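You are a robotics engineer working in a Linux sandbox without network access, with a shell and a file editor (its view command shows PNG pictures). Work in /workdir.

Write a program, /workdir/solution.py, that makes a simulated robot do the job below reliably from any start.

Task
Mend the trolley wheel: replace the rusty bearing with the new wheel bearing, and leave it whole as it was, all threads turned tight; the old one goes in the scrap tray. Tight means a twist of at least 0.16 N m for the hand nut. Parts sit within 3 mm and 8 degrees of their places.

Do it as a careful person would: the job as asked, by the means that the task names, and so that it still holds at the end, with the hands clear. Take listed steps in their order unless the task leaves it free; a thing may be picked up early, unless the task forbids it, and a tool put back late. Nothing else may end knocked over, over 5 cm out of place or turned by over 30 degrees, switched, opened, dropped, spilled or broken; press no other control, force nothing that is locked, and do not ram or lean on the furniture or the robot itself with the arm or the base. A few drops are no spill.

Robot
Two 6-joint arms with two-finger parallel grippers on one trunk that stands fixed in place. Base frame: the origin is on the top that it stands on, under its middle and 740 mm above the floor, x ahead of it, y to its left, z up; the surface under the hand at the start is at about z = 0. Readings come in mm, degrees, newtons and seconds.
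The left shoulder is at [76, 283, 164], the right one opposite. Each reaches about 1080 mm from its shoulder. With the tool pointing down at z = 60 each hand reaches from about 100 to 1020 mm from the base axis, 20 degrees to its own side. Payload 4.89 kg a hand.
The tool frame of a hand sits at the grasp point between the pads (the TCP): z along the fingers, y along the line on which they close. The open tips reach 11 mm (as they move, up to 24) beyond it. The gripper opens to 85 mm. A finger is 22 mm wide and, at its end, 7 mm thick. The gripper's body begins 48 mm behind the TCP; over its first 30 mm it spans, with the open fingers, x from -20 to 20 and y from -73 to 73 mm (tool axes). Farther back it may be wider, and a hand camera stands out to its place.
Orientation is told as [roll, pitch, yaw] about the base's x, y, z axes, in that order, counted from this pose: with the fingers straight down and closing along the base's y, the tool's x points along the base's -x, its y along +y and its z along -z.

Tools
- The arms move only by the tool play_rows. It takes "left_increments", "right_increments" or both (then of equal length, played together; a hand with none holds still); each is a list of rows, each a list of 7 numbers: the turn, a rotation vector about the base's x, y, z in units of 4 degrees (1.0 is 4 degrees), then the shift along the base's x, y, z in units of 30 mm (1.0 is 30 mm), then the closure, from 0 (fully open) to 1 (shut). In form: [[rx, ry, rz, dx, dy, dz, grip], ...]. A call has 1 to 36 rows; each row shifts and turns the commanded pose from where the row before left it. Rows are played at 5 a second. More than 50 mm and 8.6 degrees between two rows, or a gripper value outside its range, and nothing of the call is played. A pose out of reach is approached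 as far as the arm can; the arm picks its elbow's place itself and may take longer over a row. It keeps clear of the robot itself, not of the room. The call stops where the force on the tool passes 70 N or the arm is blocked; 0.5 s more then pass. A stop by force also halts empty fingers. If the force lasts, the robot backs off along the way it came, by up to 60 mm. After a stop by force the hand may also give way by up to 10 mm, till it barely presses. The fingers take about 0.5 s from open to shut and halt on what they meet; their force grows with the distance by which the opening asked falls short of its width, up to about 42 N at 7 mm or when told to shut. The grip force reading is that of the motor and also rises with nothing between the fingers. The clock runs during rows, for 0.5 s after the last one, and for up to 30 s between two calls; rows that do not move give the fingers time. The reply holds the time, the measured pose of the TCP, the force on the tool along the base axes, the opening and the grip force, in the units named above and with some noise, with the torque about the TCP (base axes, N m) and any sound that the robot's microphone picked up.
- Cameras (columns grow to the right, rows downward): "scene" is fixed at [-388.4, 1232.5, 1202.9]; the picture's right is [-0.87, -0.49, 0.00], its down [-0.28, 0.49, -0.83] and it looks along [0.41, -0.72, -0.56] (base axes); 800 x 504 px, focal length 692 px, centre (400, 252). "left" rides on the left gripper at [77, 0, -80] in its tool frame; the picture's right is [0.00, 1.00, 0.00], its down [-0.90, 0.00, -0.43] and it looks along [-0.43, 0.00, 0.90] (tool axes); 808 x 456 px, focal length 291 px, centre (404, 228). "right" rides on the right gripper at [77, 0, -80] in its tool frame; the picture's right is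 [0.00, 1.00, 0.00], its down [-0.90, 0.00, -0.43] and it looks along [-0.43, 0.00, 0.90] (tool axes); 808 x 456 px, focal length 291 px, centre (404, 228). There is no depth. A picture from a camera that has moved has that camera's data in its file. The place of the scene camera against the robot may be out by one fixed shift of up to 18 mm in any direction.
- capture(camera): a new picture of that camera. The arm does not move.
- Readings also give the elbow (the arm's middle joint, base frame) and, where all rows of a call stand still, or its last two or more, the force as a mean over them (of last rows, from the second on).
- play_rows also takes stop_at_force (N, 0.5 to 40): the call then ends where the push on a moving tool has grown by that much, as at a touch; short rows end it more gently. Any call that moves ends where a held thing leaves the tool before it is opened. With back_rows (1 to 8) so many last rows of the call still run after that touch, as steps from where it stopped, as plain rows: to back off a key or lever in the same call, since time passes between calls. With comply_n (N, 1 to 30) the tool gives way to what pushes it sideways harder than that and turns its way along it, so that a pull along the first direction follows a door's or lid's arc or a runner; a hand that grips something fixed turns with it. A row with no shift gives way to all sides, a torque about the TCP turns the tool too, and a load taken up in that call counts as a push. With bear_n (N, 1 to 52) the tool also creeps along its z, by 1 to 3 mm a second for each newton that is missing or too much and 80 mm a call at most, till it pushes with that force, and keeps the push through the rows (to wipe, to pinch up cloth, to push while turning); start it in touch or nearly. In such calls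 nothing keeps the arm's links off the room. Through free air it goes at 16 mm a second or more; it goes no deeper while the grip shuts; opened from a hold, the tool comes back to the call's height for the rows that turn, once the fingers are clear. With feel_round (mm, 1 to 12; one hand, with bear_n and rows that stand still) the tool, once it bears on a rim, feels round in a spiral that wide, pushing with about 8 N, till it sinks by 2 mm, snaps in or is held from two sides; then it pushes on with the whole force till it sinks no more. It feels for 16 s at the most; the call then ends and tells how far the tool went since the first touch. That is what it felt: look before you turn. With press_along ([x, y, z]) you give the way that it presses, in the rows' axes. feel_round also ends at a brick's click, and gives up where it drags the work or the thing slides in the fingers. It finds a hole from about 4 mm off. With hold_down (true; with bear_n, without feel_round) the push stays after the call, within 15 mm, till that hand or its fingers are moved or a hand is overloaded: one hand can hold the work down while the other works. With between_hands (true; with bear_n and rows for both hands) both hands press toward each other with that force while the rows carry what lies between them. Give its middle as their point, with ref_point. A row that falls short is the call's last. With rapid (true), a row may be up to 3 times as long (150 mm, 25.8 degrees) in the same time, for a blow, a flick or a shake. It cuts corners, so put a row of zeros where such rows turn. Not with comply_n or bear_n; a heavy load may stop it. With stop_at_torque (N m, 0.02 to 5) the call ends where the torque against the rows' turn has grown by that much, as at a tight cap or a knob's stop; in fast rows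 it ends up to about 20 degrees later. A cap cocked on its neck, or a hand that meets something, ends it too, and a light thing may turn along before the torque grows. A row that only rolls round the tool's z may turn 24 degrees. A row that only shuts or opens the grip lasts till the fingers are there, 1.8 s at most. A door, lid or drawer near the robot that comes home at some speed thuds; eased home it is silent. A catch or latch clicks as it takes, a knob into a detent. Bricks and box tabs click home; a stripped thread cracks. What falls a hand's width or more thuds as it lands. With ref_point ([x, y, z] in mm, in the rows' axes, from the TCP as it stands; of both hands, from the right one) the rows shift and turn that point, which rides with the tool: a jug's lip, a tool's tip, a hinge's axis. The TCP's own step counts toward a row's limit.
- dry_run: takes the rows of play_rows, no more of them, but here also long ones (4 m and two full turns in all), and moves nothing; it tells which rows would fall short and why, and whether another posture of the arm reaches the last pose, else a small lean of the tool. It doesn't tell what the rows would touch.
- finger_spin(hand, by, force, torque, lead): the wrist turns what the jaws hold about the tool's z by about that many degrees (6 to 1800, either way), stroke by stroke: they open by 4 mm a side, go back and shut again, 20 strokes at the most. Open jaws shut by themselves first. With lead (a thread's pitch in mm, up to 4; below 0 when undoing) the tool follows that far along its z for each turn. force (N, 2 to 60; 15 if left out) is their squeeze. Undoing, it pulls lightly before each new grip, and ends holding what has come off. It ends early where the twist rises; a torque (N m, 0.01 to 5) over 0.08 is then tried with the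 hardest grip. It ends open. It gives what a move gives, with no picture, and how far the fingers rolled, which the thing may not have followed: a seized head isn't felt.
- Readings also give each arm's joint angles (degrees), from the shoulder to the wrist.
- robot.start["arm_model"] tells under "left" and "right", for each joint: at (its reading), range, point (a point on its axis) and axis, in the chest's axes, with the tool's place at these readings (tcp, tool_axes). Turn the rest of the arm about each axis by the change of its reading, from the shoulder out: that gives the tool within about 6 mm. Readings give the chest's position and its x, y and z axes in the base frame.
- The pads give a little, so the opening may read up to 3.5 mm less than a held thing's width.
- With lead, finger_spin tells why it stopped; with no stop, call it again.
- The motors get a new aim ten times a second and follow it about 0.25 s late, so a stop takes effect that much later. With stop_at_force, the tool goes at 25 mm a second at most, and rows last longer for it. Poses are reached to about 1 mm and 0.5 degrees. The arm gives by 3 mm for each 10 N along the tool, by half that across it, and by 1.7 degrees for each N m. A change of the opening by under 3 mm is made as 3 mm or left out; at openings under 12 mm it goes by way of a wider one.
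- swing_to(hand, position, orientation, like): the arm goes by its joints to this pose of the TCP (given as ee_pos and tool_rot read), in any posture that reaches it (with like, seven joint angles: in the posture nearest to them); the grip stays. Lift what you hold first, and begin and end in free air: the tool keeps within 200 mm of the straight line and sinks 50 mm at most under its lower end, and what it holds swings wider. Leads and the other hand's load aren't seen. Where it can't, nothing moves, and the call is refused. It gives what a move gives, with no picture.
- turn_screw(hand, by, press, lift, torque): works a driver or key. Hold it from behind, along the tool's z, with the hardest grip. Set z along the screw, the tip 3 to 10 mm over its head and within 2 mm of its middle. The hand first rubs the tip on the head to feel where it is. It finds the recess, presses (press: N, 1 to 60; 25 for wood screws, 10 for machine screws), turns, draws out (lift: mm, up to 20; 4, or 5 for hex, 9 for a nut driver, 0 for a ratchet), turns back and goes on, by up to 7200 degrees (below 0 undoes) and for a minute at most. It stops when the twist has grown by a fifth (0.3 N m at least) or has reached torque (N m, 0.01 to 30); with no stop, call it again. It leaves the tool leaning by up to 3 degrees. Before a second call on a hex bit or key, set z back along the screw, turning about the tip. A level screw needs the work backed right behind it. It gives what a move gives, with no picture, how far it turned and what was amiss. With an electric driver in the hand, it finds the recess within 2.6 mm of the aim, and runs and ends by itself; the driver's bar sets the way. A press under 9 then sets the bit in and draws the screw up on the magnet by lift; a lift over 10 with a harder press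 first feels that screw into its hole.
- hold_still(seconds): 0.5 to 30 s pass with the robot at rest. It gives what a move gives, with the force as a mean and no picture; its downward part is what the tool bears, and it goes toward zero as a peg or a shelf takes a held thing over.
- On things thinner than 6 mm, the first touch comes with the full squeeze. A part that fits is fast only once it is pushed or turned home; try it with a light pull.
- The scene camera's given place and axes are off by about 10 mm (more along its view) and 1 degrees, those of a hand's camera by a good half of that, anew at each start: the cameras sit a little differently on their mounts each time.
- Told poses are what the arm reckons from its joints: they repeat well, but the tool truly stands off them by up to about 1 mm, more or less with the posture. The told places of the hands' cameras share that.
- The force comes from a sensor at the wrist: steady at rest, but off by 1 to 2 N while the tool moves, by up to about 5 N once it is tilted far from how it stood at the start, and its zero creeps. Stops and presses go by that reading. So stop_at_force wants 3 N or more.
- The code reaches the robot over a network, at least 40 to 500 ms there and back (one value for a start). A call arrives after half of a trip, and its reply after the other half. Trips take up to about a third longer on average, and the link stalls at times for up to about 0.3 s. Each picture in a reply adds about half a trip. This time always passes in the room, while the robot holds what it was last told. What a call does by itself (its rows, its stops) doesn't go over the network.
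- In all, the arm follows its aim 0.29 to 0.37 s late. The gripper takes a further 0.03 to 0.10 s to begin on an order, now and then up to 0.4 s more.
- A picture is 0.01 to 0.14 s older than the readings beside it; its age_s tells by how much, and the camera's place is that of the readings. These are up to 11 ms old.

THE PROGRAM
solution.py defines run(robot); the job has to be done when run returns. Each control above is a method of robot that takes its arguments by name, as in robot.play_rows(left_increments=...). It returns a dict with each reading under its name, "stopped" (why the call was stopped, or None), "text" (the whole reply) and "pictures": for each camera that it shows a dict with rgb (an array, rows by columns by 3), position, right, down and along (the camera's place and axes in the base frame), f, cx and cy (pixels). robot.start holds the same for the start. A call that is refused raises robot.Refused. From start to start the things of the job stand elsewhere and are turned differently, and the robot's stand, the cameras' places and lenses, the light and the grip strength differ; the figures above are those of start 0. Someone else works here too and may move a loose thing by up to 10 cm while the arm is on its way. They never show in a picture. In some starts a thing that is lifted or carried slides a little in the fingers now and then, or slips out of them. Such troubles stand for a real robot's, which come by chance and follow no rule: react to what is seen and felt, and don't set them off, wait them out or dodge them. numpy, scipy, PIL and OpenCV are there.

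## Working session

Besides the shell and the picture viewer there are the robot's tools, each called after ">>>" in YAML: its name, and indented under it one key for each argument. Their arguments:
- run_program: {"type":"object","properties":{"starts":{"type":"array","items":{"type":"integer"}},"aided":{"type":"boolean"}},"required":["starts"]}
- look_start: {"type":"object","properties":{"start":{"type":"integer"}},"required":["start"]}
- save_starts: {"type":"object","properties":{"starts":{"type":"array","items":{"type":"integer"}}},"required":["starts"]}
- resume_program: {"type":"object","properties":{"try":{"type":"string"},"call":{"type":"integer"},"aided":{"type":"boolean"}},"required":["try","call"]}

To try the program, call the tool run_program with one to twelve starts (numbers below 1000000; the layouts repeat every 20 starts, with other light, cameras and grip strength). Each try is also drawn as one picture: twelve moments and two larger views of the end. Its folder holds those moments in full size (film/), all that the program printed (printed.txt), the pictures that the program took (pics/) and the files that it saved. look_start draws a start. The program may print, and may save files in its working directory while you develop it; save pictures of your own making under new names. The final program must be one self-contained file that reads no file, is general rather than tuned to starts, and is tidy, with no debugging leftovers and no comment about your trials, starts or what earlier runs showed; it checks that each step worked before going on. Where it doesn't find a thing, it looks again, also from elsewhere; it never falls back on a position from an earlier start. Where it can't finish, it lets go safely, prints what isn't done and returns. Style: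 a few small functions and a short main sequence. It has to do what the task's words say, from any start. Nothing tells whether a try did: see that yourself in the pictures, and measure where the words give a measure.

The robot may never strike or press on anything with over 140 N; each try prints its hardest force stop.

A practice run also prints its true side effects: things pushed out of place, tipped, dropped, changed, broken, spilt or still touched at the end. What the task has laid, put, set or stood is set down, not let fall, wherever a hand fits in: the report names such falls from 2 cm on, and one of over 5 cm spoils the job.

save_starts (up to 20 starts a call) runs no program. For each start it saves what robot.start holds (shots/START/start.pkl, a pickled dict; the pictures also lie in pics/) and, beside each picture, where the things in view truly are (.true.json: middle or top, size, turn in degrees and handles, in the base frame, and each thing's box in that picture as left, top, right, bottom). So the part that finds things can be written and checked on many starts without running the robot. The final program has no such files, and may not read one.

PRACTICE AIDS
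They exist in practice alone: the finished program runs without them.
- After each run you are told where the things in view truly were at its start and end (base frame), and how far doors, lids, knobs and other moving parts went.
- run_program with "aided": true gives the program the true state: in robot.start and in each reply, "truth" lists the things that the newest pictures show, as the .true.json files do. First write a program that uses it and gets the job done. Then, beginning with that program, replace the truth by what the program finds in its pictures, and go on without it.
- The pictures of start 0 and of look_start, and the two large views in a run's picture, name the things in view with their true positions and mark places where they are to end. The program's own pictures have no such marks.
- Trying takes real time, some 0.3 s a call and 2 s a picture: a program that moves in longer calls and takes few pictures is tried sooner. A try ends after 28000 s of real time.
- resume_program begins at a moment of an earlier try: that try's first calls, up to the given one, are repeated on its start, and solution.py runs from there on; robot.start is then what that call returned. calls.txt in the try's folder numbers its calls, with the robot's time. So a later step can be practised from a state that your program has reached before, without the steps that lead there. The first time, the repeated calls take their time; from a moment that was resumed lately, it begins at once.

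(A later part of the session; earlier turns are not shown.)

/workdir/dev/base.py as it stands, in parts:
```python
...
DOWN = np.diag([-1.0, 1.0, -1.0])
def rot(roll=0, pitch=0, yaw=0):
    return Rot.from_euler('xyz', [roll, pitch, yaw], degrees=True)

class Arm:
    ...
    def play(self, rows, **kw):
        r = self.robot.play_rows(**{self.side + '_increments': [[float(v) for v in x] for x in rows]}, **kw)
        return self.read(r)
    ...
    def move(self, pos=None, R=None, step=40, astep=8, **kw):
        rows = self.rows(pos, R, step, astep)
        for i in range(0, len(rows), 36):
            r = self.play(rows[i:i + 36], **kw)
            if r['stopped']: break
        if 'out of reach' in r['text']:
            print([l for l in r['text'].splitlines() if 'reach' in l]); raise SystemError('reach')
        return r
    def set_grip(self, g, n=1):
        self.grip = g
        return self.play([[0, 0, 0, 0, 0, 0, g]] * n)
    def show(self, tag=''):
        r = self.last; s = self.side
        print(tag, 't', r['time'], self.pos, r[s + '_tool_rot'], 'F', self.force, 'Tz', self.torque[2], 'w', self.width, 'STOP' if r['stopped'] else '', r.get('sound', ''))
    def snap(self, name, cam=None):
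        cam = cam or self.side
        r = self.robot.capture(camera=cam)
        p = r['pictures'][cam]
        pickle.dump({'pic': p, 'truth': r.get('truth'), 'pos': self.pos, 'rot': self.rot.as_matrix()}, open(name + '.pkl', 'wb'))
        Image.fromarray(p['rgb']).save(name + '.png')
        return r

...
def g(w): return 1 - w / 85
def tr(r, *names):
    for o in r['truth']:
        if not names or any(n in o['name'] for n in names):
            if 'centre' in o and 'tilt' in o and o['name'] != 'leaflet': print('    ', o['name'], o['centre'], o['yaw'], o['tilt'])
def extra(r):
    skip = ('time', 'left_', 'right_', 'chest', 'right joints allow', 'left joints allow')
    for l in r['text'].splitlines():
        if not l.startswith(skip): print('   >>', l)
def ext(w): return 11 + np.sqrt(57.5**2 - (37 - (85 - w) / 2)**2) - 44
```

```bash
cd /workdir; cat $(ls -d runs/* | tail -1)/printed.txt | cut -c1-130 | grep -v '^lift\|>>' | head -48
```

```text
at spacer t 317.2 [254.   73.2  94.4] [-0.1, -32.9, 89.9] F [ 0.9  0.6 -1.4] Tz 0.05 w 35.6  
closed t 319.4 [254.   73.2  94.5] [-0.1, -32.9, 89.9] F [ 0.4  1.1 -0.3] Tz 0.03 w 22.0  
     spacer tube [253.0, 81.0, 193.0] -90.0 0
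down spacer t 335.7 [ 440.6 -279.6   38.3] [-0.1, -33.3, 89.9] F [ 0.9  0.  -0.9] Tz 0.04 w 22.0 STOP 
[ 440.         -279.84538114   38.50487131]
     spacer tube [440.0, -270.0, 16.0] -90.0 0
at rusty t 348.3 [253.9  75.1  71.1] [0.3, -33.0, 89.8] F [ 0.6  1.  -0.8] Tz 0.02 w 44.0  
closed t 350.6 [254.1  75.1  71.3] [0.2, -33.1, 90.3] F [ 0.7  0.8 -0.9] Tz 0.01 w 28.8  
     rusty bearing [253.0, 82.0, 191.0] -90.0 0
down rusty t 369.5 [ 279.1 -173.6   38.5] [0.0, -33.0, -63.1] F [ 0.  -0.1  3.4] Tz 0.09 w 28.8 STOP 
[ 278.80273476 -173.72501365   38.69717421]
     rusty bearing [282.0, -180.0, 14.0] 117.0 0
at wheel bearing t 387.6 [114.8  18.2  34.4] [-0.2, -33.0, 140.3] F [-0.4  1.3 -0.5] Tz 0.04 w 44.0  
closed t 390.6 [114.8  18.1  34.4] [-0.2, -33.0, 140.2] F [-0.7  1.4 -0.8] Tz 0.04 w 28.8  
     wheel bearing [109.0, 23.0, 190.0] 177.0 0
over wheel bearing t 399.3 [253.9  74.6 199.1] [-0.1, -33.1, 89.9] F [ 0.4  1.1 -2.1] Tz 0.01 w 28.8  
in t 402.1 [254.2  75.  174.5] [-0.1, -33.1, 89.9] F [ 0.4  1.  -2.1] Tz 0.0 w 28.8  
down t 407.5 [254.   75.7  71.7] [-0.2, -33.1, 89.9] F [ 1.4  1.1 -0.6] Tz 0.07 w 28.8 STOP 
[254.          74.95741818  71.69717421]
     wheel bearing [254.0, 82.0, 47.0] 127.0 0
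at spacer t 420.3 [ 440.7 -279.5   38.3] [-0.1, -32.9, 90.1] F [ 0.5  0.7 -1.2] Tz 0.02 w 35.6  
closed t 422.6 [ 440.6 -279.5   38.5] [-0.1, -32.8, 90.1] F [ 0.8  0.4 -0.8] Tz 0.05 w 22.0  
     spacer tube [440.0, -271.0, 192.0] -90.0 0
over spacer t 431.9 [256.2  72.1 202.8] [0.1, -33.2, 89.9] F [ 0.7  0.9 -1.8] Tz 0.04 w 22.0  
in t 434.7 [255.2  72.3 178.4] [0.1, -33.2, 89.9] F [ 0.5  1.  -1.5] Tz 0.03 w 22.0  
down t 439.4 [255.1  72.9  94.6] [0.1, -33.3, 90.0] F [ 0.2  1.2 -0.2] Tz 0.04 w 22.0 STOP 
[255.5         72.15461886  94.50487131]
     spacer tube [254.0, 82.0, 72.0] -90.0 0
at spoked t 452.1 [ 300.3 -349.6   67.7] [0.0, 0.0, 0.2] F [-0.1  0.3 -0.4] Tz 0.01 w 58.1  
closed t 454.3 [ 300.2 -349.6   67.8] [0.1, 0.0, 0.2] F [-0.4 -0.6  0.6] Tz 0.01 w 44.0  
     spoked wheel [300.0, -349.0, 174.0] -90.0 0
down t 470.8 [254.4  82.1 113.1] [-0.1, -0.1, -0.3] F [ 0.5  0.  -2.3] Tz 0.01 w 44.0 STOP 
[254.          82.         113.08175742]
     wheel bearing [254.0, 82.0, 47.0] 127.0 0
     wheel bearing [254.0, 82.0, 98.0] -90.0 180
     spoked wheel [254.0, 82.0, 72.0] -90.0 0
at guard t 482.2 [341.  -39.6  21.2] [-0.1, 0.0, 0.2] F [-0.1 -0.1  0.1] Tz 0.01 w 70.4  
closed t 484.4 [341.1 -39.5  21.3] [-0.1, 0.0, 0.2] F [0.6 0.  0.5] Tz 0.01 w 56.1  
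     thread guard [254.0, 82.0, 32.0] -90.0 180
     thread guard [341.0, -40.0, 199.0] -90.0 0
over guard t 492.7 [256.5  82.1 186. ] [-0.1, 0.0, -0.3] F [0.2 0.4 0.1] Tz 0.02 w 56.1  
in t 495.2 [255.9  81.9 176. ] [-0.1, 0.0, -0.3] F [-0.8  0.2  0.4] Tz 0.0 w 56.1 STOP 
down t 496.6 [255.5  82.1 175.4] [-0.1, 0.0, -0.2] F [-1.6 -0.2 -0.3] Tz 0.01 w 56.1 STOP 
[256.          82.         128.41502622]
     thread guard [254.0, 82.0, 32.0] -90.0 180
     thread guard [254.0, 82.0, 113.0] -93.0 0
at collar t 508.6 [130.  -89.8  26.3] [0.0, 0.3, 0.3] F [0.  0.2 0.3] Tz 0.01 w 40.0  
closed t 510.8 [130.  -89.8  26.5] [0.0, 0.3, 0.3] F [0.1 0.1 0.7] Tz 0.0 w 26.0  
```

```bash
cd /workdir; grep -n -E ' (484.4|492.7|495.2) ' runs/013_start0/calls.txt; cat dev/base.py > solution.py; cat >> solution.py <<'EOF'

def run(robot):
    A = Arm(robot, 'right')
    AX = np.array([254., 82.]); V = rot()
    A.grip = g(46)
    def tcp(xy, z, R, w, x0):
        return np.array([*xy, z]) - R.apply(DOWN @ [x0, 0, ext(w)])
    def up(z): A.move([*A.pos[:2], z])
    def carry(p, R):
        up(230); A.move([*p[:2], 230], R)
    def pick(xy, z, R, w, x0, name):
        A.grip = g(w + 14)
        p = tcp(xy, z, R, w, x0)
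        carry(p, R); A.move(p + [0, 0, 25]); A.move(p, stop_at_force=4)
        A.set_grip(g(w - 10)); up(215)
    def fit(z, foot, R, w, x0, name, off=(0, 0), release=True):
        p = tcp(AX + off, z, R, w, x0)
        carry(p, R); A.move(p + [0, 0, 164 - foot]); A.show('over ' + name)
        A.move(p + [0, 0, 145 - foot], stop_at_force=6); A.show('in')
        if A.last['stopped']:
            r = A.play([[0,0,0,0,0,0,A.grip]] * 5, bear_n=8, feel_round=4, press_along=[0, 0, -1]); A.show('felt'); extra(r)
        r = A.move([*A.pos[:2], p[2] - 4], stop_at_force=6); A.show('down'); print(p)
        if release:
            A.set_grip(g(w + 14)); A.move(A.pos + [0, 0, 30]);  tr(A.snap('fitted_' + name), name)
    fit(108.5, 107, V, 56, 0, 'guard', (3.0, 0))
    pick((130, -90), 1.5, V, 26, 0, 'collar')
    fit(119.5, 118, V, 26, 0, 'collar', (0, 3.5))
    pick((180, -40), 2, V, 40, 0, 'nut')
    q7 = lambda: A.last['right_joint angles'][6]
    def roll(deg, dz=0.0, step=23.5):
        n = int(np.ceil(abs(deg) / step))
        return [[0, 0, deg / n / 4, 0, 0, dz / n / 30, A.grip]] * n
    up(230); A.move([254, 82, 230]); A.play(roll(q7() + 168))
    A.move([254, 82, 189]); A.move([254, 82, 150], stop_at_force=5); A.show('on thread')
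    for i in range(5):
        r = A.play([[0,0,0,0,0,0,g(30)]] + roll(-336, -1.75 * 336 / 360)); A.show('turned'); extra(r)
        if i == 0:
            r = A.play([[0,0,0,0,0,2.5/30,A.grip]]); A.show('pull'); r = A.play([[0,0,0,0,0,-2.5/30,A.grip]])
        tr(A.snap('nut%d' % i), 'nut')
        A.grip = g(52); A.play([[0,0,0,0,0,0,A.grip]] + roll(336)); A.grip = g(30)
EOF
```

```text
218:218 484.4 s play_rows
224:224 492.7 s play_rows
226:226 495.2 s play_rows
```

>>> resume_program:
  try: "013_start0"
  call: 221
  aided: true

```text
start 0: the program ran to its end; ended at 611 s after 52 calls; force stops 0; side effects: none; picture: runs/014_start0/film.png
truly, at the start (base frame, mm): wheel bearing middle [109.0, 22.0, 10.0], turned 177.0 degrees; thread guard middle [254.0, 82.0, 113.0], turned -90.0 degrees; spoked wheel middle [254.0, 82.0, 72.0], turned -90.0 degrees; hand nut middle [254.0, 82.0, 135.0], turned -90.0 degrees; hub cap middle [254.0, 82.0, 156.0], turned -90.0 degrees; light switch rocker middle [636.0, 600.0, 453.0], turned to 7.0 degrees (shut -7.0, open 7.0); leaflet middle [497.0, 33.0, 133.0], turned -87.0 degrees
truly, at the end (base frame, mm): wheel bearing middle [254.0, 82.0, 47.0], turned 127.0 degrees; thread guard middle [254.0, 82.0, 32.0], turned -90.0 degrees; thread guard middle [254.0, 82.0, 113.0], turned -90.0 degrees; spacer tube middle [254.0, 82.0, 72.0], turned -90.0 degrees; spoked wheel middle [254.0, 82.0, 72.0], turned -90.0 degrees; axle collar middle [254.0, 82.0, 123.0], turned -90.0 degrees; hand nut middle [254.0, 82.0, 138.0], turned -64.0 degrees; hub cap middle [139.0, 121.0, 10.0], turned -90.0 degrees; rusty bearing middle [282.0, -180.0, 14.0], turned 117.0 degrees; scrap tray top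 [283.0, -179.0, 4.0], turned 27.0 degrees; leaflet middle [497.0, 33.0, 133.0], turned -87.0 degrees; scrap tray middle [283.0, -179.0, 15.0], turned 27.0 degrees; light switch rocker middle [636.0, 600.0, 453.0], turned to 7.0 degrees (shut -7.0, open 7.0)
truly, parts that move: light switch rocker turns from -7 (shut) to 7 (open) degrees: 7 at the start, 7 to 7 on the way, 7 at the end
over guard t 492.5 [257.4  81.7 185. ] [0.0, 0.0, -0.3] F [0.5 0.1 0.3] Tz 0.01 w 56.1  
in t 494.2 [257.5  81.8 176.8] [0.0, 0.0, -0.3] F [0.7 0.4 0.9] Tz 0.02 w 56.1 STOP 
felt t 502.1 [255.1  82.1 128.5] [-0.2, 0.2, -0.3] F [-0.2  0.   1.6] Tz 0.01 w 56.1 STOP 
   >> the right tool went since the first touch: [-2.3, 0.3, -48.5]
   >> stopped in row 5 (right hand): it sank and bears again, or is held from two sides; the commanded pose is now the measured one
down t 503.5 [255.1  82.1 128.5] [-0.2, 0.2, -0.3] F [0.1 0.3 1.2] Tz 0.01 w 56.1 STOP 
[257.          82.         128.41502622]
     thread guard [254.0, 82.0, 32.0] -90.0 180
     thread guard [254.0, 82.0, 113.0] -90.0 0
over collar t 523.8 [254.1  85.2 189.9] [0.0, 0.1, 0.1] F [0.  0.2 0.5] Tz 0.0 w 26.0  
in t 525.5 [254.2  85.2 181.2] [0.0, 0.1, 0.1] F [0.3 0.1 0.6] Tz 0.0 w 26.0 STOP 
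felt t 533.0 [254.6  82.6 143.5] [-0.5, 0.1, 0.0] F [0.1 0.  0.7] Tz 0.01 w 26.0 STOP 
   >> the right tool went since the first touch: [0.3, -2.7, -37.7]
   >> stopped in row 5 (right hand): it sank and bears again, or is held from two sides; the commanded pose is now the measured one
down t 534.4 [254.6  82.6 143.5] [-0.5, 0.1, 0.0] F [0.2 0.2 0.3] Tz 0.01 w 26.0 STOP 
[254.          85.5        143.50877125]
     axle collar [254.0, 82.0, 123.0] -90.0 0
on thread t 559.1 [254.6  82.3 162.4] [-0.1, 0.0, -137.3] F [0.6 1.4 0.7] Tz 0.0 w 38.7 STOP 
turned t 563.5 [254.4  82.  161. ] [0.0, 0.0, -113.1] F [ 0.3  0.7 -1.5] Tz 0.04 w 38.7  
pull t 564.8 [254.4  82.  161. ] [0.0, 0.0, -113.3] F [ 0.7  0.6 -8.9] Tz 0.03 w 38.7  
     hand nut [254.0, 82.0, 144.0] -160.0 0
turned t 575.8 [254.3  81.9 159.7] [0.2, 0.1, -113.4] F [ 0.8  0.2 -0.1] Tz 0.04 w 39.6  
     hand nut [254.0, 82.0, 142.0] -136.0 0
turned t 585.6 [254.6  81.8 157.8] [-0.1, -0.1, -113.3] F [-0.2  0.2 -0.5] Tz 0.03 w 40.0  
     hand nut [254.0, 82.0, 141.0] -112.0 0
turned t 595.4 [254.4  81.9 156.4] [0.1, 0.0, -113.3] F [ 0.5  0.2 -0.5] Tz 0.04 w 39.6  
     hand nut [254.0, 82.0, 139.0] -88.0 0
turned t 605.1 [254.3  81.7 155. ] [0.2, -0.1, -113.3] F [0.1 0.3 0.2] Tz 0.04 w 39.2  
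     hand nut [254.0, 82.0, 138.0] -64.0 0
```

```bash
cd /workdir; cat $(ls -d runs/* | tail -1)/printed.txt | cut -c1-230 | head -22; tail -1 $(ls -d runs/* | tail -1)/calls.txt
```

```text
over guard t 492.5 [257.4  81.7 185. ] [0.0, 0.0, -0.3] F [0.5 0.1 0.3] Tz 0.01 w 56.1  
in t 494.2 [257.5  81.8 176.8] [0.0, 0.0, -0.3] F [0.7 0.4 0.9] Tz 0.02 w 56.1 STOP 
felt t 502.1 [255.1  82.1 128.5] [-0.2, 0.2, -0.3] F [-0.2  0.   1.6] Tz 0.01 w 56.1 STOP 
   >> the right tool went since the first touch: [-2.3, 0.3, -48.5]
   >> stopped in row 5 (right hand): it sank and bears again, or is held from two sides; the commanded pose is now the measured one
down t 503.5 [255.1  82.1 128.5] [-0.2, 0.2, -0.3] F [0.1 0.3 1.2] Tz 0.01 w 56.1 STOP 
[257.          82.         128.41502622]
     thread guard [254.0, 82.0, 32.0] -90.0 180
     thread guard [254.0, 82.0, 113.0] -90.0 0
over collar t 523.8 [254.1  85.2 189.9] [0.0, 0.1, 0.1] F [0.  0.2 0.5] Tz 0.0 w 26.0  
in t 525.5 [254.2  85.2 181.2] [0.0, 0.1, 0.1] F [0.3 0.1 0.6] Tz 0.0 w 26.0 STOP 
felt t 533.0 [254.6  82.6 143.5] [-0.5, 0.1, 0.0] F [0.1 0.  0.7] Tz 0.01 w 26.0 STOP 
   >> the right tool went since the first touch: [0.3, -2.7, -37.7]
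   >> stopped in row 5 (right hand): it sank and bears again, or is held from two sides; the commanded pose is now the measured one
down t 534.4 [254.6  82.6 143.5] [-0.5, 0.1, 0.0] F [0.2 0.2 0.3] Tz 0.01 w 26.0 STOP 
[254.          85.5        143.50877125]
     axle collar [254.0, 82.0, 123.0] -90.0 0
on thread t 559.1 [254.6  82.3 162.4] [-0.1, 0.0, -137.3] F [0.6 1.4 0.7] Tz 0.0 w 38.7 STOP 
turned t 563.5 [254.4  82.  161. ] [0.0, 0.0, -113.1] F [ 0.3  0.7 -1.5] Tz 0.04 w 38.7  
pull t 564.8 [254.4  82.  161. ] [0.0, 0.0, -113.3] F [ 0.7  0.6 -8.9] Tz 0.03 w 38.7  
     hand nut [254.0, 82.0, 144.0] -160.0 0
turned t 575.8 [254.3  81.9 159.7] [0.2, 0.1, -113.4] F [ 0.8  0.2 -0.1] Tz 0.04 w 39.6  
273 610.4 s play_rows
```

```bash
cd /workdir; cat dev/base.py > solution.py; cat >> solution.py <<'EOF'

def run(robot):
    A = Arm(robot, 'right')
    AX = np.array([254., 82.]); V = rot()
    A.grip = g(52)
    q7 = lambda: A.last['right_joint angles'][6]
    def roll(deg, dz=0.0, step=23.5):
        n = int(np.ceil(abs(deg) / step))
        return [[0, 0, deg / n / 4, 0, 0, dz / n / 30, A.grip]] * n
    for i in range(4):
        A.set_grip(g(30))
        r = A.play(roll(-336, -1.75 * 336 / 360, 10), stop_at_torque=0.08); A.show('turned'); extra(r)
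        tr(A.snap('nut%d' % i), 'nut')
        if r['stopped']: break
        A.grip = g(52); A.play([[0,0,0,0,0,0,A.grip]] + roll(336))
    for i in range(14):
        if q7() > 165: break
        r = A.play(roll(-2)); A.show('step'); extra(r)
        if A.torque[2] > 0.5: break
    tr(A.snap('nut_t'), 'nut')
    A.set_grip(g(54)); A.move([254, 82, 230]); A.play(roll(q7() - 54))
    A.grip = g(42)
    A.move([139.4, 120.6, 230], V); A.move([139.4, 120.6, 26]); A.set_grip(g(18)); A.move([139.4, 120.6, 230]); A.move([254, 82, 230]); A.move([254, 82, 188])
    for i in range(20):
        r = A.play([[0, 0, 0, 0, 0, -1.2 / 30, A.grip]]); A.show('cap'); extra(r)
        if A.force[2] > 25: break
    tr(A.snap('cap'), 'cap')
    for i in range(3):
        r = A.play([[0, 0, 0, 0, 0, 3 / 30, A.grip]]); A.show('cap up'); extra(r)
EOF
```

```text
(no output)
```

>>> resume_program:
  try: "014_start0"
  call: 273
  aided: true

```text
start 0: the program crashed; ended at 672 s after 29 calls; force stops 0; side effects: axle cap is still touched; picture: runs/015_start0/film.png
truly, at the start (base frame, mm): wheel bearing middle [109.0, 22.0, 10.0], turned 177.0 degrees; thread guard middle [254.0, 82.0, 113.0], turned -90.0 degrees; spoked wheel middle [254.0, 82.0, 72.0], turned -90.0 degrees; hand nut middle [254.0, 82.0, 135.0], turned -90.0 degrees; hub cap middle [254.0, 82.0, 156.0], turned -90.0 degrees; light switch rocker middle [636.0, 600.0, 453.0], turned to 7.0 degrees (shut -7.0, open 7.0); leaflet middle [497.0, 33.0, 133.0], turned -87.0 degrees
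truly, at the end (base frame, mm): wheel bearing middle [254.0, 82.0, 98.0], turned -90.0 degrees; thread guard middle [254.0, 82.0, 113.0], turned -90.0 degrees; spoked wheel middle [254.0, 82.0, 72.0], turned -90.0 degrees; axle collar middle [254.0, 82.0, 123.0], turned -90.0 degrees; hand nut middle [254.0, 82.0, 135.0], turned 176.0 degrees; hub cap middle [139.0, 120.0, 209.0], turned -90.0 degrees; rusty bearing middle [282.0, -180.0, 14.0], turned 117.0 degrees; scrap tray top [283.0, -179.0, 4.0], turned 27.0 degrees; light switch rocker middle [636.0, 600.0, 453.0], turned to 7.0 degrees (shut -7.0, open 7.0); leaflet middle [497.0, 33.0, 133.0], turned -87.0 degrees; scrap tray middle [283.0, -179.0, 15.0], turned 27.0 degrees
truly, parts that move: light switch rocker turns from -7 (shut) to 7 (open) degrees: 7 at the start, 7 to 7 on the way, 7 at the end
ut [254.0, 82.0, 136.0] -39.0 0
turned t 638.3 [254.5  81.5 156.7] [0.1, -0.1, 97.6] F [ 0.  -0.1 -0.5] Tz -0.12 w 39.6 STOP 
   >> stopped in row 14 (right hand): the torque grew by the amount asked; the commanded pose is now the measured one
     hand nut [254.0, 82.0, 135.0] -163.0 0
step t 641.3 [254.5  81.5 156.7] [0.0, -0.1, 96.8] F [-0.7 -0.7  4.3] Tz 0.12 w 39.6  
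step t 642.6 [254.4  81.5 156.7] [0.0, -0.2, 95.0] F [-0.1 -0.9  4.4] Tz 0.14 w 39.6  
step t 643.8 [254.4  81.5 156.7] [-0.1, -0.2, 92.9] F [-0.8 -1.3  4.5] Tz 0.17 w 39.6  
step t 645.1 [254.4  81.5 156.7] [-0.1, -0.2, 91.0] F [-0.4 -1.3  4.4] Tz 0.19 w 39.6  
step t 646.5 [254.4  81.6 156.6] [-0.1, -0.1, 88.9] F [-0.6 -0.8  4.5] Tz 0.07 w 39.2  
step t 647.8 [254.4  81.8 156.5] [-0.1, -0.2, 86.9] F [-0.2  0.4  4.3] Tz 0.07 w 39.2  
step t 649.0 [254.4  82.  156.4] [-0.1, -0.2, 85.2] F [-0.4 -0.6  4.1] Tz 0.2 w 38.7  
step t 650.3 [254.4  82.  156.4] [-0.2, -0.2, 82.9] F [ 0.1 -0.9  4.2] Tz 0.22 w 38.7  
step t 651.6 [254.4  82.  156.5] [-0.2, -0.3, 81.2] F [-0.5 -0.9  4.5] Tz 0.24 w 38.7  
step t 652.9 [254.4  81.9 156.5] [-0.1, -0.4, 79.1] F [-1.6  1.9  4. ] Tz 0.26 w 38.7  
step t 654.2 [254.4  81.9 156.4] [-0.1, -0.3, 77.0] F [ 0.1 -1.3  4.7] Tz 0.29 w 38.7  
step t 655.5 [254.4  81.9 156.4] [0.0, -0.3, 75.3] F [-0.2 -1.7  4.4] Tz 0.29 w 38.7  
step t 656.8 [254.4  81.9 156.4] [0.0, -0.3, 73.3] F [ 0.1 -1.2  5.2] Tz 0.3 w 38.7  
step t 658.0 [254.5  81.9 156.4] [0.0, -0.3, 71.3] F [ 0.1 -0.9  4.4] Tz 0.29 w 38.7  
     hand nut [254.0, 82.0, 135.0] 176.0 0
['right hand out of reach, approached as far as the arm can: row 6 (row 6: the arm would meet the other arm; short by 4.0 mm and 0.0 degrees)']
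Traceback (most recent call last):
  File "solution.py", line 91, in run
    A.move([139.4, 120.6, 230], V); A.move([139.4, 120.6, 26]); A.set_grip(g(18)); A.move([139.4, 120.6, 230]); A.move([254, 82, 230]); A.move([254, 82, 188])
                                                                                   ~~~~~~^^^^^^^^^^^^^^^^^^^^^
  File "solution.py", line 39, in move
    print([l for l in r['text'].splitlines() if 'reach' in l]); raise SystemError('reach')
                                                                ^^^^^^^^^^^^^^^^^^^^^^^^^^
SystemError: reach
```

```bash
cd /workdir; cat $(ls -d runs/* | tail -1)/printed.txt | cut -c1-230 | head -24
```

```text
turned t 625.4 [254.4  82.  153.4] [0.0, 0.0, -113.3] F [ 0.8  1.1 -6.2] Tz 0.01 w 38.7  
     hand nut [254.0, 82.0, 136.0] -39.0 0
turned t 638.3 [254.5  81.5 156.7] [0.1, -0.1, 97.6] F [ 0.  -0.1 -0.5] Tz -0.12 w 39.6 STOP 
   >> stopped in row 14 (right hand): the torque grew by the amount asked; the commanded pose is now the measured one
     hand nut [254.0, 82.0, 135.0] -163.0 0
step t 641.3 [254.5  81.5 156.7] [0.0, -0.1, 96.8] F [-0.7 -0.7  4.3] Tz 0.12 w 39.6  
step t 642.6 [254.4  81.5 156.7] [0.0, -0.2, 95.0] F [-0.1 -0.9  4.4] Tz 0.14 w 39.6  
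step t 643.8 [254.4  81.5 156.7] [-0.1, -0.2, 92.9] F [-0.8 -1.3  4.5] Tz 0.17 w 39.6  
step t 645.1 [254.4  81.5 156.7] [-0.1, -0.2, 91.0] F [-0.4 -1.3  4.4] Tz 0.19 w 39.6  
step t 646.5 [254.4  81.6 156.6] [-0.1, -0.1, 88.9] F [-0.6 -0.8  4.5] Tz 0.07 w 39.2  
step t 647.8 [254.4  81.8 156.5] [-0.1, -0.2, 86.9] F [-0.2  0.4  4.3] Tz 0.07 w 39.2  
step t 649.0 [254.4  82.  156.4] [-0.1, -0.2, 85.2] F [-0.4 -0.6  4.1] Tz 0.2 w 38.7  
step t 650.3 [254.4  82.  156.4] [-0.2, -0.2, 82.9] F [ 0.1 -0.9  4.2] Tz 0.22 w 38.7  
step t 651.6 [254.4  82.  156.5] [-0.2, -0.3, 81.2] F [-0.5 -0.9  4.5] Tz 0.24 w 38.7  
step t 652.9 [254.4  81.9 156.5] [-0.1, -0.4, 79.1] F [-1.6  1.9  4. ] Tz 0.26 w 38.7  
step t 654.2 [254.4  81.9 156.4] [-0.1, -0.3, 77.0] F [ 0.1 -1.3  4.7] Tz 0.29 w 38.7  
step t 655.5 [254.4  81.9 156.4] [0.0, -0.3, 75.3] F [-0.2 -1.7  4.4] Tz 0.29 w 38.7  
step t 656.8 [254.4  81.9 156.4] [0.0, -0.3, 73.3] F [ 0.1 -1.2  5.2] Tz 0.3 w 38.7  
step t 658.0 [254.5  81.9 156.4] [0.0, -0.3, 71.3] F [ 0.1 -0.9  4.4] Tz 0.29 w 38.7  
     hand nut [254.0, 82.0, 135.0] 176.0 0
['right hand out of reach, approached as far as the arm can: row 6 (row 6: the arm would meet the other arm; short by 4.0 mm and 0.0 degrees)']
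Traceback (most recent call last):
```

```bash
cd /workdir; tail -1 runs/015_start0/calls.txt; cat dev/base.py > solution.py; cat >> solution.py <<'EOF'

def run(robot):
    A = Arm(robot, 'right')
    A.grip = g(18)
    A.move([200, 82, 225]); A.move([254, 82, 225]); A.move([254, 82, 188])
    for i in range(20):
        r = A.play([[0, 0, 0, 0, 0, -1.5 / 30, A.grip]]); A.show('cap'); extra(r)
        if A.force[2] > 22: break
    tr(A.snap('cap'), 'cap')
    A.move(None); 
    for i in range(3):
        r = A.play([[0, 0, 0, 0, 0, 3 / 30, A.grip]]); A.show('cap up'); extra(r)
    A.move([254, 82, 165], stop_at_force=15); A.show('again'); extra(A.last)
    A.set_grip(g(45)); A.move([254, 82, 260]); tr(A.snap('cap2'), 'cap')
    A.move([430, -330, 260], rot(0, 0, 90))
    for pitch in (-40, -55):
        A.move([450, -260, 120], rot(0, pitch, 90)); A.move([450, -260, 70]); A.move([450, -260, 0], stop_at_force=5); A.show('cam touch'); print(A.torque)
        A.move([450, -260, 120])
EOF
```

```text
302 671.8 s play_rows
```

>>> resume_program:
  try: "015_start0"
  call: 302
  aided: true

```text
start 0: the program ran to its end; ended at 729 s after 38 calls; force stops 0; side effects: none; picture: runs/016_start0/film.png
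truly, at the start (base frame, mm): wheel bearing middle [109.0, 22.0, 10.0], turned 177.0 degrees; thread guard middle [254.0, 82.0, 113.0], turned -90.0 degrees; spoked wheel middle [254.0, 82.0, 72.0], turned -90.0 degrees; hand nut middle [254.0, 82.0, 135.0], turned -90.0 degrees; hub cap middle [254.0, 82.0, 156.0], turned -90.0 degrees; light switch rocker middle [636.0, 600.0, 453.0], turned to 7.0 degrees (shut -7.0, open 7.0); leaflet middle [497.0, 33.0, 133.0], turned -87.0 degrees
truly, at the end (base frame, mm): wheel bearing middle [254.0, 82.0, 47.0], turned 127.0 degrees; wheel bearing middle [254.0, 82.0, 98.0], turned -90.0 degrees; thread guard middle [254.0, 82.0, 32.0], turned -90.0 degrees; thread guard middle [254.0, 82.0, 113.0], turned -90.0 degrees; spoked wheel middle [254.0, 82.0, 72.0], turned -90.0 degrees; axle collar middle [254.0, 82.0, 123.0], turned -90.0 degrees; hand nut middle [254.0, 82.0, 135.0], turned 176.0 degrees; hub cap middle [254.0, 82.0, 156.0], turned -89.0 degrees; rusty bearing middle [282.0, -180.0, 14.0], turned 117.0 degrees; scrap tray top [283.0, -179.0, 4.0], turned 27.0 degrees; scrap tray middle [283.0, -179.0, 15.0], turned 27.0 degrees; leaflet middle [497.0, 33.0, 133.0], turned -87.0 degrees; light switch rocker middle [636.0, 600.0, 453.0], turned to 7.0 degrees (shut -7.0, open 7.0)
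truly, parts that move: light switch rocker turns from -7 (shut) to 7 (open) degrees: 7 at the start, 7 to 7 on the way, 7 at the end
cap t 677.3 [253.5  81.8 186.1] [0.1, 0.1, -0.1] F [ 0.3  0.2 -0.1] Tz 0.0 w 27.9  
cap t 678.6 [253.5  82.1 184.8] [0.1, 0.1, -0.1] F [0.1 0.4 0. ] Tz 0.01 w 27.9  
cap t 679.8 [253.6  81.9 183.2] [0.1, 0.1, -0.1] F [0.4 0.5 0.2] Tz 0.01 w 27.9  
cap t 681.1 [253.4  81.9 181.8] [0.1, 0.1, -0.1] F [0.1 0.3 0.3] Tz 0.0 w 27.9  
cap t 682.4 [253.5  82.  180. ] [0.1, 0.1, -0.1] F [0.  0.1 0.1] Tz 0.01 w 27.9  
cap t 683.7 [253.5  81.9 178.7] [0.1, 0.1, -0.1] F [ 0.2  0.4 -0.1] Tz 0.0 w 27.9  
cap t 684.9 [253.7  82.1 177.7] [0.1, 0.1, -0.1] F [ 0.4 -0.1 -0.3] Tz 0.01 w 27.9  
cap t 686.2 [253.7  81.8 175.6] [0.1, 0.1, -0.1] F [ 1.3 -0.2  0.3] Tz 0.0 w 27.9  
cap t 687.5 [253.7  82.  174.7] [0.1, 0.1, -0.1] F [1.1 0.1 0.2] Tz 0.0 w 27.9  
cap t 688.8 [253.9  82.  173.9] [0.1, 0.1, -0.1] F [ 0.5 -0.1  2.4] Tz 0.0 w 27.9  
cap t 690.0 [253.9  82.1 173.8] [0.1, 0.1, -0.1] F [ 0.1 -0.4  4.6] Tz 0.0 w 27.9  
cap t 691.3 [254.1  82.3 173.6] [0.1, 0.1, -0.1] F [ 0.3 -1.7  9.4] Tz 0.0 w 27.9  
cap t 692.6 [254.   82.  172.6] [-0.2, 0.1, -0.1] F [-0.9 -3.1 10.8] Tz 0.01 w 27.9  
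   >> heard: snap
cap t 693.9 [254.   82.  172.6] [-0.1, 0.1, -0.2] F [-1.4 -2.7 14.3] Tz -0.01 w 27.9  
cap t 695.1 [254.   82.  172.6] [-0.1, 0.0, -0.2] F [-1.1 -6.7 17.6] Tz -0.02 w 27.9  
cap t 696.4 [254.   82.  172.6] [0.1, 0.1, -0.2] F [-2.7 -5.1 21.4] Tz -0.03 w 27.9  
cap t 697.7 [254.   81.9 172.5] [0.1, 0.0, -0.2] F [-3.7 -6.  24.5] Tz -0.02 w 27.9  
     hub cap [254.0, 82.0, 156.0] -90.0 0
cap up t 701.0 [253.8  81.9 172.4] [0.1, 0.1, -0.2] F [-2.  -3.9 17.1] Tz -0.02 w 27.9  
cap up t 702.3 [253.9  81.9 172.4] [0.1, 0.1, -0.2] F [-0.9 -2.3  9.9] Tz -0.02 w 27.9  
cap up t 703.6 [253.9  81.9 172.4] [0.1, 0.1, -0.2] F [-0.1 -0.5  2.8] Tz -0.02 w 27.9  
again t 705.1 [253.9  81.9 172.4] [0.1, 0.1, -0.2] F [ 0.3 -0.2  0.8] Tz -0.02 w 27.9 STOP 
   >> stopped in row 1 (right hand): the force on the tool changed by as much as was asked; the commanded pose now lies on the row's line, as far along as the tool got
     hub cap [254.0, 82.0, 156.0] -89.0 0
cam touch t 719.3 [ 450.4 -260.2   24. ] [-0.1, -39.6, 90.3] F [ 0.4  0.6 -0.1] Tz 0.03 w 44.9 STOP 
[0.04 0.1  0.03]
cam touch t 727.1 [ 450.  -259.8   23.8] [0.1, -55.1, 90.1] F [ 0.7  1.5 -1.6] Tz 0.03 w 44.9 STOP 
[0.06 0.05 0.03]
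```

```bash
cd /workdir; ls; cat dev/base.py; cat dev/sheet.py; ls data/sv0; ls runs
```

```text
data
dev
pics
runs
shots
solution.py
start0
import json, pickle
import numpy as np
from PIL import Image
from scipy.spatial.transform import Rotation as Rot

DOWN = np.diag([-1.0, 1.0, -1.0])

def rot(roll=0, pitch=0, yaw=0):
    return Rot.from_euler('xyz', [roll, pitch, yaw], degrees=True)

class Arm:
    def __init__(self, robot, side):
        self.robot, self.side = robot, side
        self.grip = 0.0
        self.read(robot.start)
    def read(self, r):
        self.last = r
        s = self.side
        self.pos = np.array(r[s + '_ee_pos'], float)
        self.rot = rot(*r[s + '_tool_rot'])
        self.force = np.array(r[s + '_ft_force'], float)
        self.torque = np.array(r[s + '_torque'], float)
        self.width = r[s + '_gripper_width']
        return r
    def play(self, rows, **kw):
        r = self.robot.play_rows(**{self.side + '_increments': [[float(v) for v in x] for x in rows]}, **kw)
        return self.read(r)
    def rows(self, pos=None, R=None, step=40, astep=8):
        d = np.zeros(3) if pos is None else np.array(pos, float) - self.pos
        w = np.zeros(3) if R is None else np.degrees((R * self.rot.inv()).as_rotvec())
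        n = int(max(1, np.ceil(np.linalg.norm(d) / step), np.ceil(np.linalg.norm(w) / astep)))
        return [[*(w / n / 4), *(d / n / 30), self.grip]] * n
    def move(self, pos=None, R=None, step=40, astep=8, **kw):
        rows = self.rows(pos, R, step, astep)
        for i in range(0, len(rows), 36):
            r = self.play(rows[i:i + 36], **kw)
            if r['stopped']: break
        if 'out of reach' in r['text']:
            print([l for l in r['text'].splitlines() if 'reach' in l]); raise SystemError('reach')
        return r
    def set_grip(self, g, n=1):
        self.grip = g
        return self.play([[0, 0, 0, 0, 0, 0, g]] * n)
    def show(self, tag=''):
        r = self.last; s = self.side
        print(tag, 't', r['time'], self.pos, r[s + '_tool_rot'], 'F', self.force, 'Tz', self.torque[2], 'w', self.width, 'STOP' if r['stopped'] else '', r.get('sound', ''))
    def snap(self, name, cam=None):
        cam = cam or self.side
        r = self.robot.capture(camera=cam)
        p = r['pictures'][cam]
        pickle.dump({'pic': p, 'truth': r.get('truth'), 'pos': self.pos, 'rot': self.rot.as_matrix()}, open(name + '.pkl', 'wb'))
        Image.fromarray(p['rgb']).save(name + '.png')
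        return r

def truth(r):
    t = r.get('truth')
    return t

def g(w): return 1 - w / 85
def tr(r, *names):
    for o in r['truth']:
        if not names or any(n in o['name'] for n in names):
            if 'centre' in o and 'tilt' in o and o['name'] != 'leaflet': print('    ', o['name'], o['centre'], o['yaw'], o['tilt'])
def extra(r):
    skip = ('time', 'left_', 'right_', 'chest', 'right joints allow', 'left joints allow')
    for l in r['text'].splitlines():
        if not l.startswith(skip): print('   >>', l)
def ext(w): return 11 + np.sqrt(57.5**2 - (37 - (85 - w) / 2)**2) - 44
import sys
from PIL import Image, ImageDraw
import numpy as np
# usage: sheet.py out crop(x0,y0,x1,y1 | full) scale cols files...
out, crop, scale, cols, *files = sys.argv[1:]
scale = float(scale); cols = int(cols)
ims = []
for f in files:
    im = Image.open(f).convert('RGB')
    if crop != 'full':
        im = im.crop(tuple(int(v) for v in crop.split(',')))
    im = im.resize((int(im.width * scale), int(im.height * scale)), Image.LANCZOS)
    a = (np.asarray(im) / 255.0) ** 0.7
    im = Image.fromarray((a * 255).astype(np.uint8))
    ImageDraw.Draw(im).text((2, 2), '/'.join(f.split('/')[-3:]), fill=(255, 255, 0))
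    ims.append(im)
w = max(i.width for i in ims); h = max(i.height for i in ims)
S = Image.new('RGB', (w * cols, h * ((len(ims) + cols - 1) // cols)))
for k, im in enumerate(ims): S.paste(im, ((k % cols) * w, (k // cols) * h))
S.save(out)
c0.pkl
c0.png
c1.pkl
c1.png
c2.pkl
c2.png
c3.pkl
c3.png
c4.pkl
c4.png
c5.pkl
c5.png
calls.txt
film
film.png
pics
printed.txt
s0.pkl
s0.png
s1.pkl
s1.png
solution.py
002_start0
003_start0
004_start0
005_start0
006_start0
007_start0
008_start0
009_start0
010_start0
010_start1
010_start2
010_start3
011_start10
011_start11
011_start4
011_start5
011_start6
011_start7
011_start8
011_start9
012_start12
012_start13
012_start14
012_start15
012_start16
012_start17
012_start18
012_start19
013_start0
014_start0
015_start0
016_start0
```

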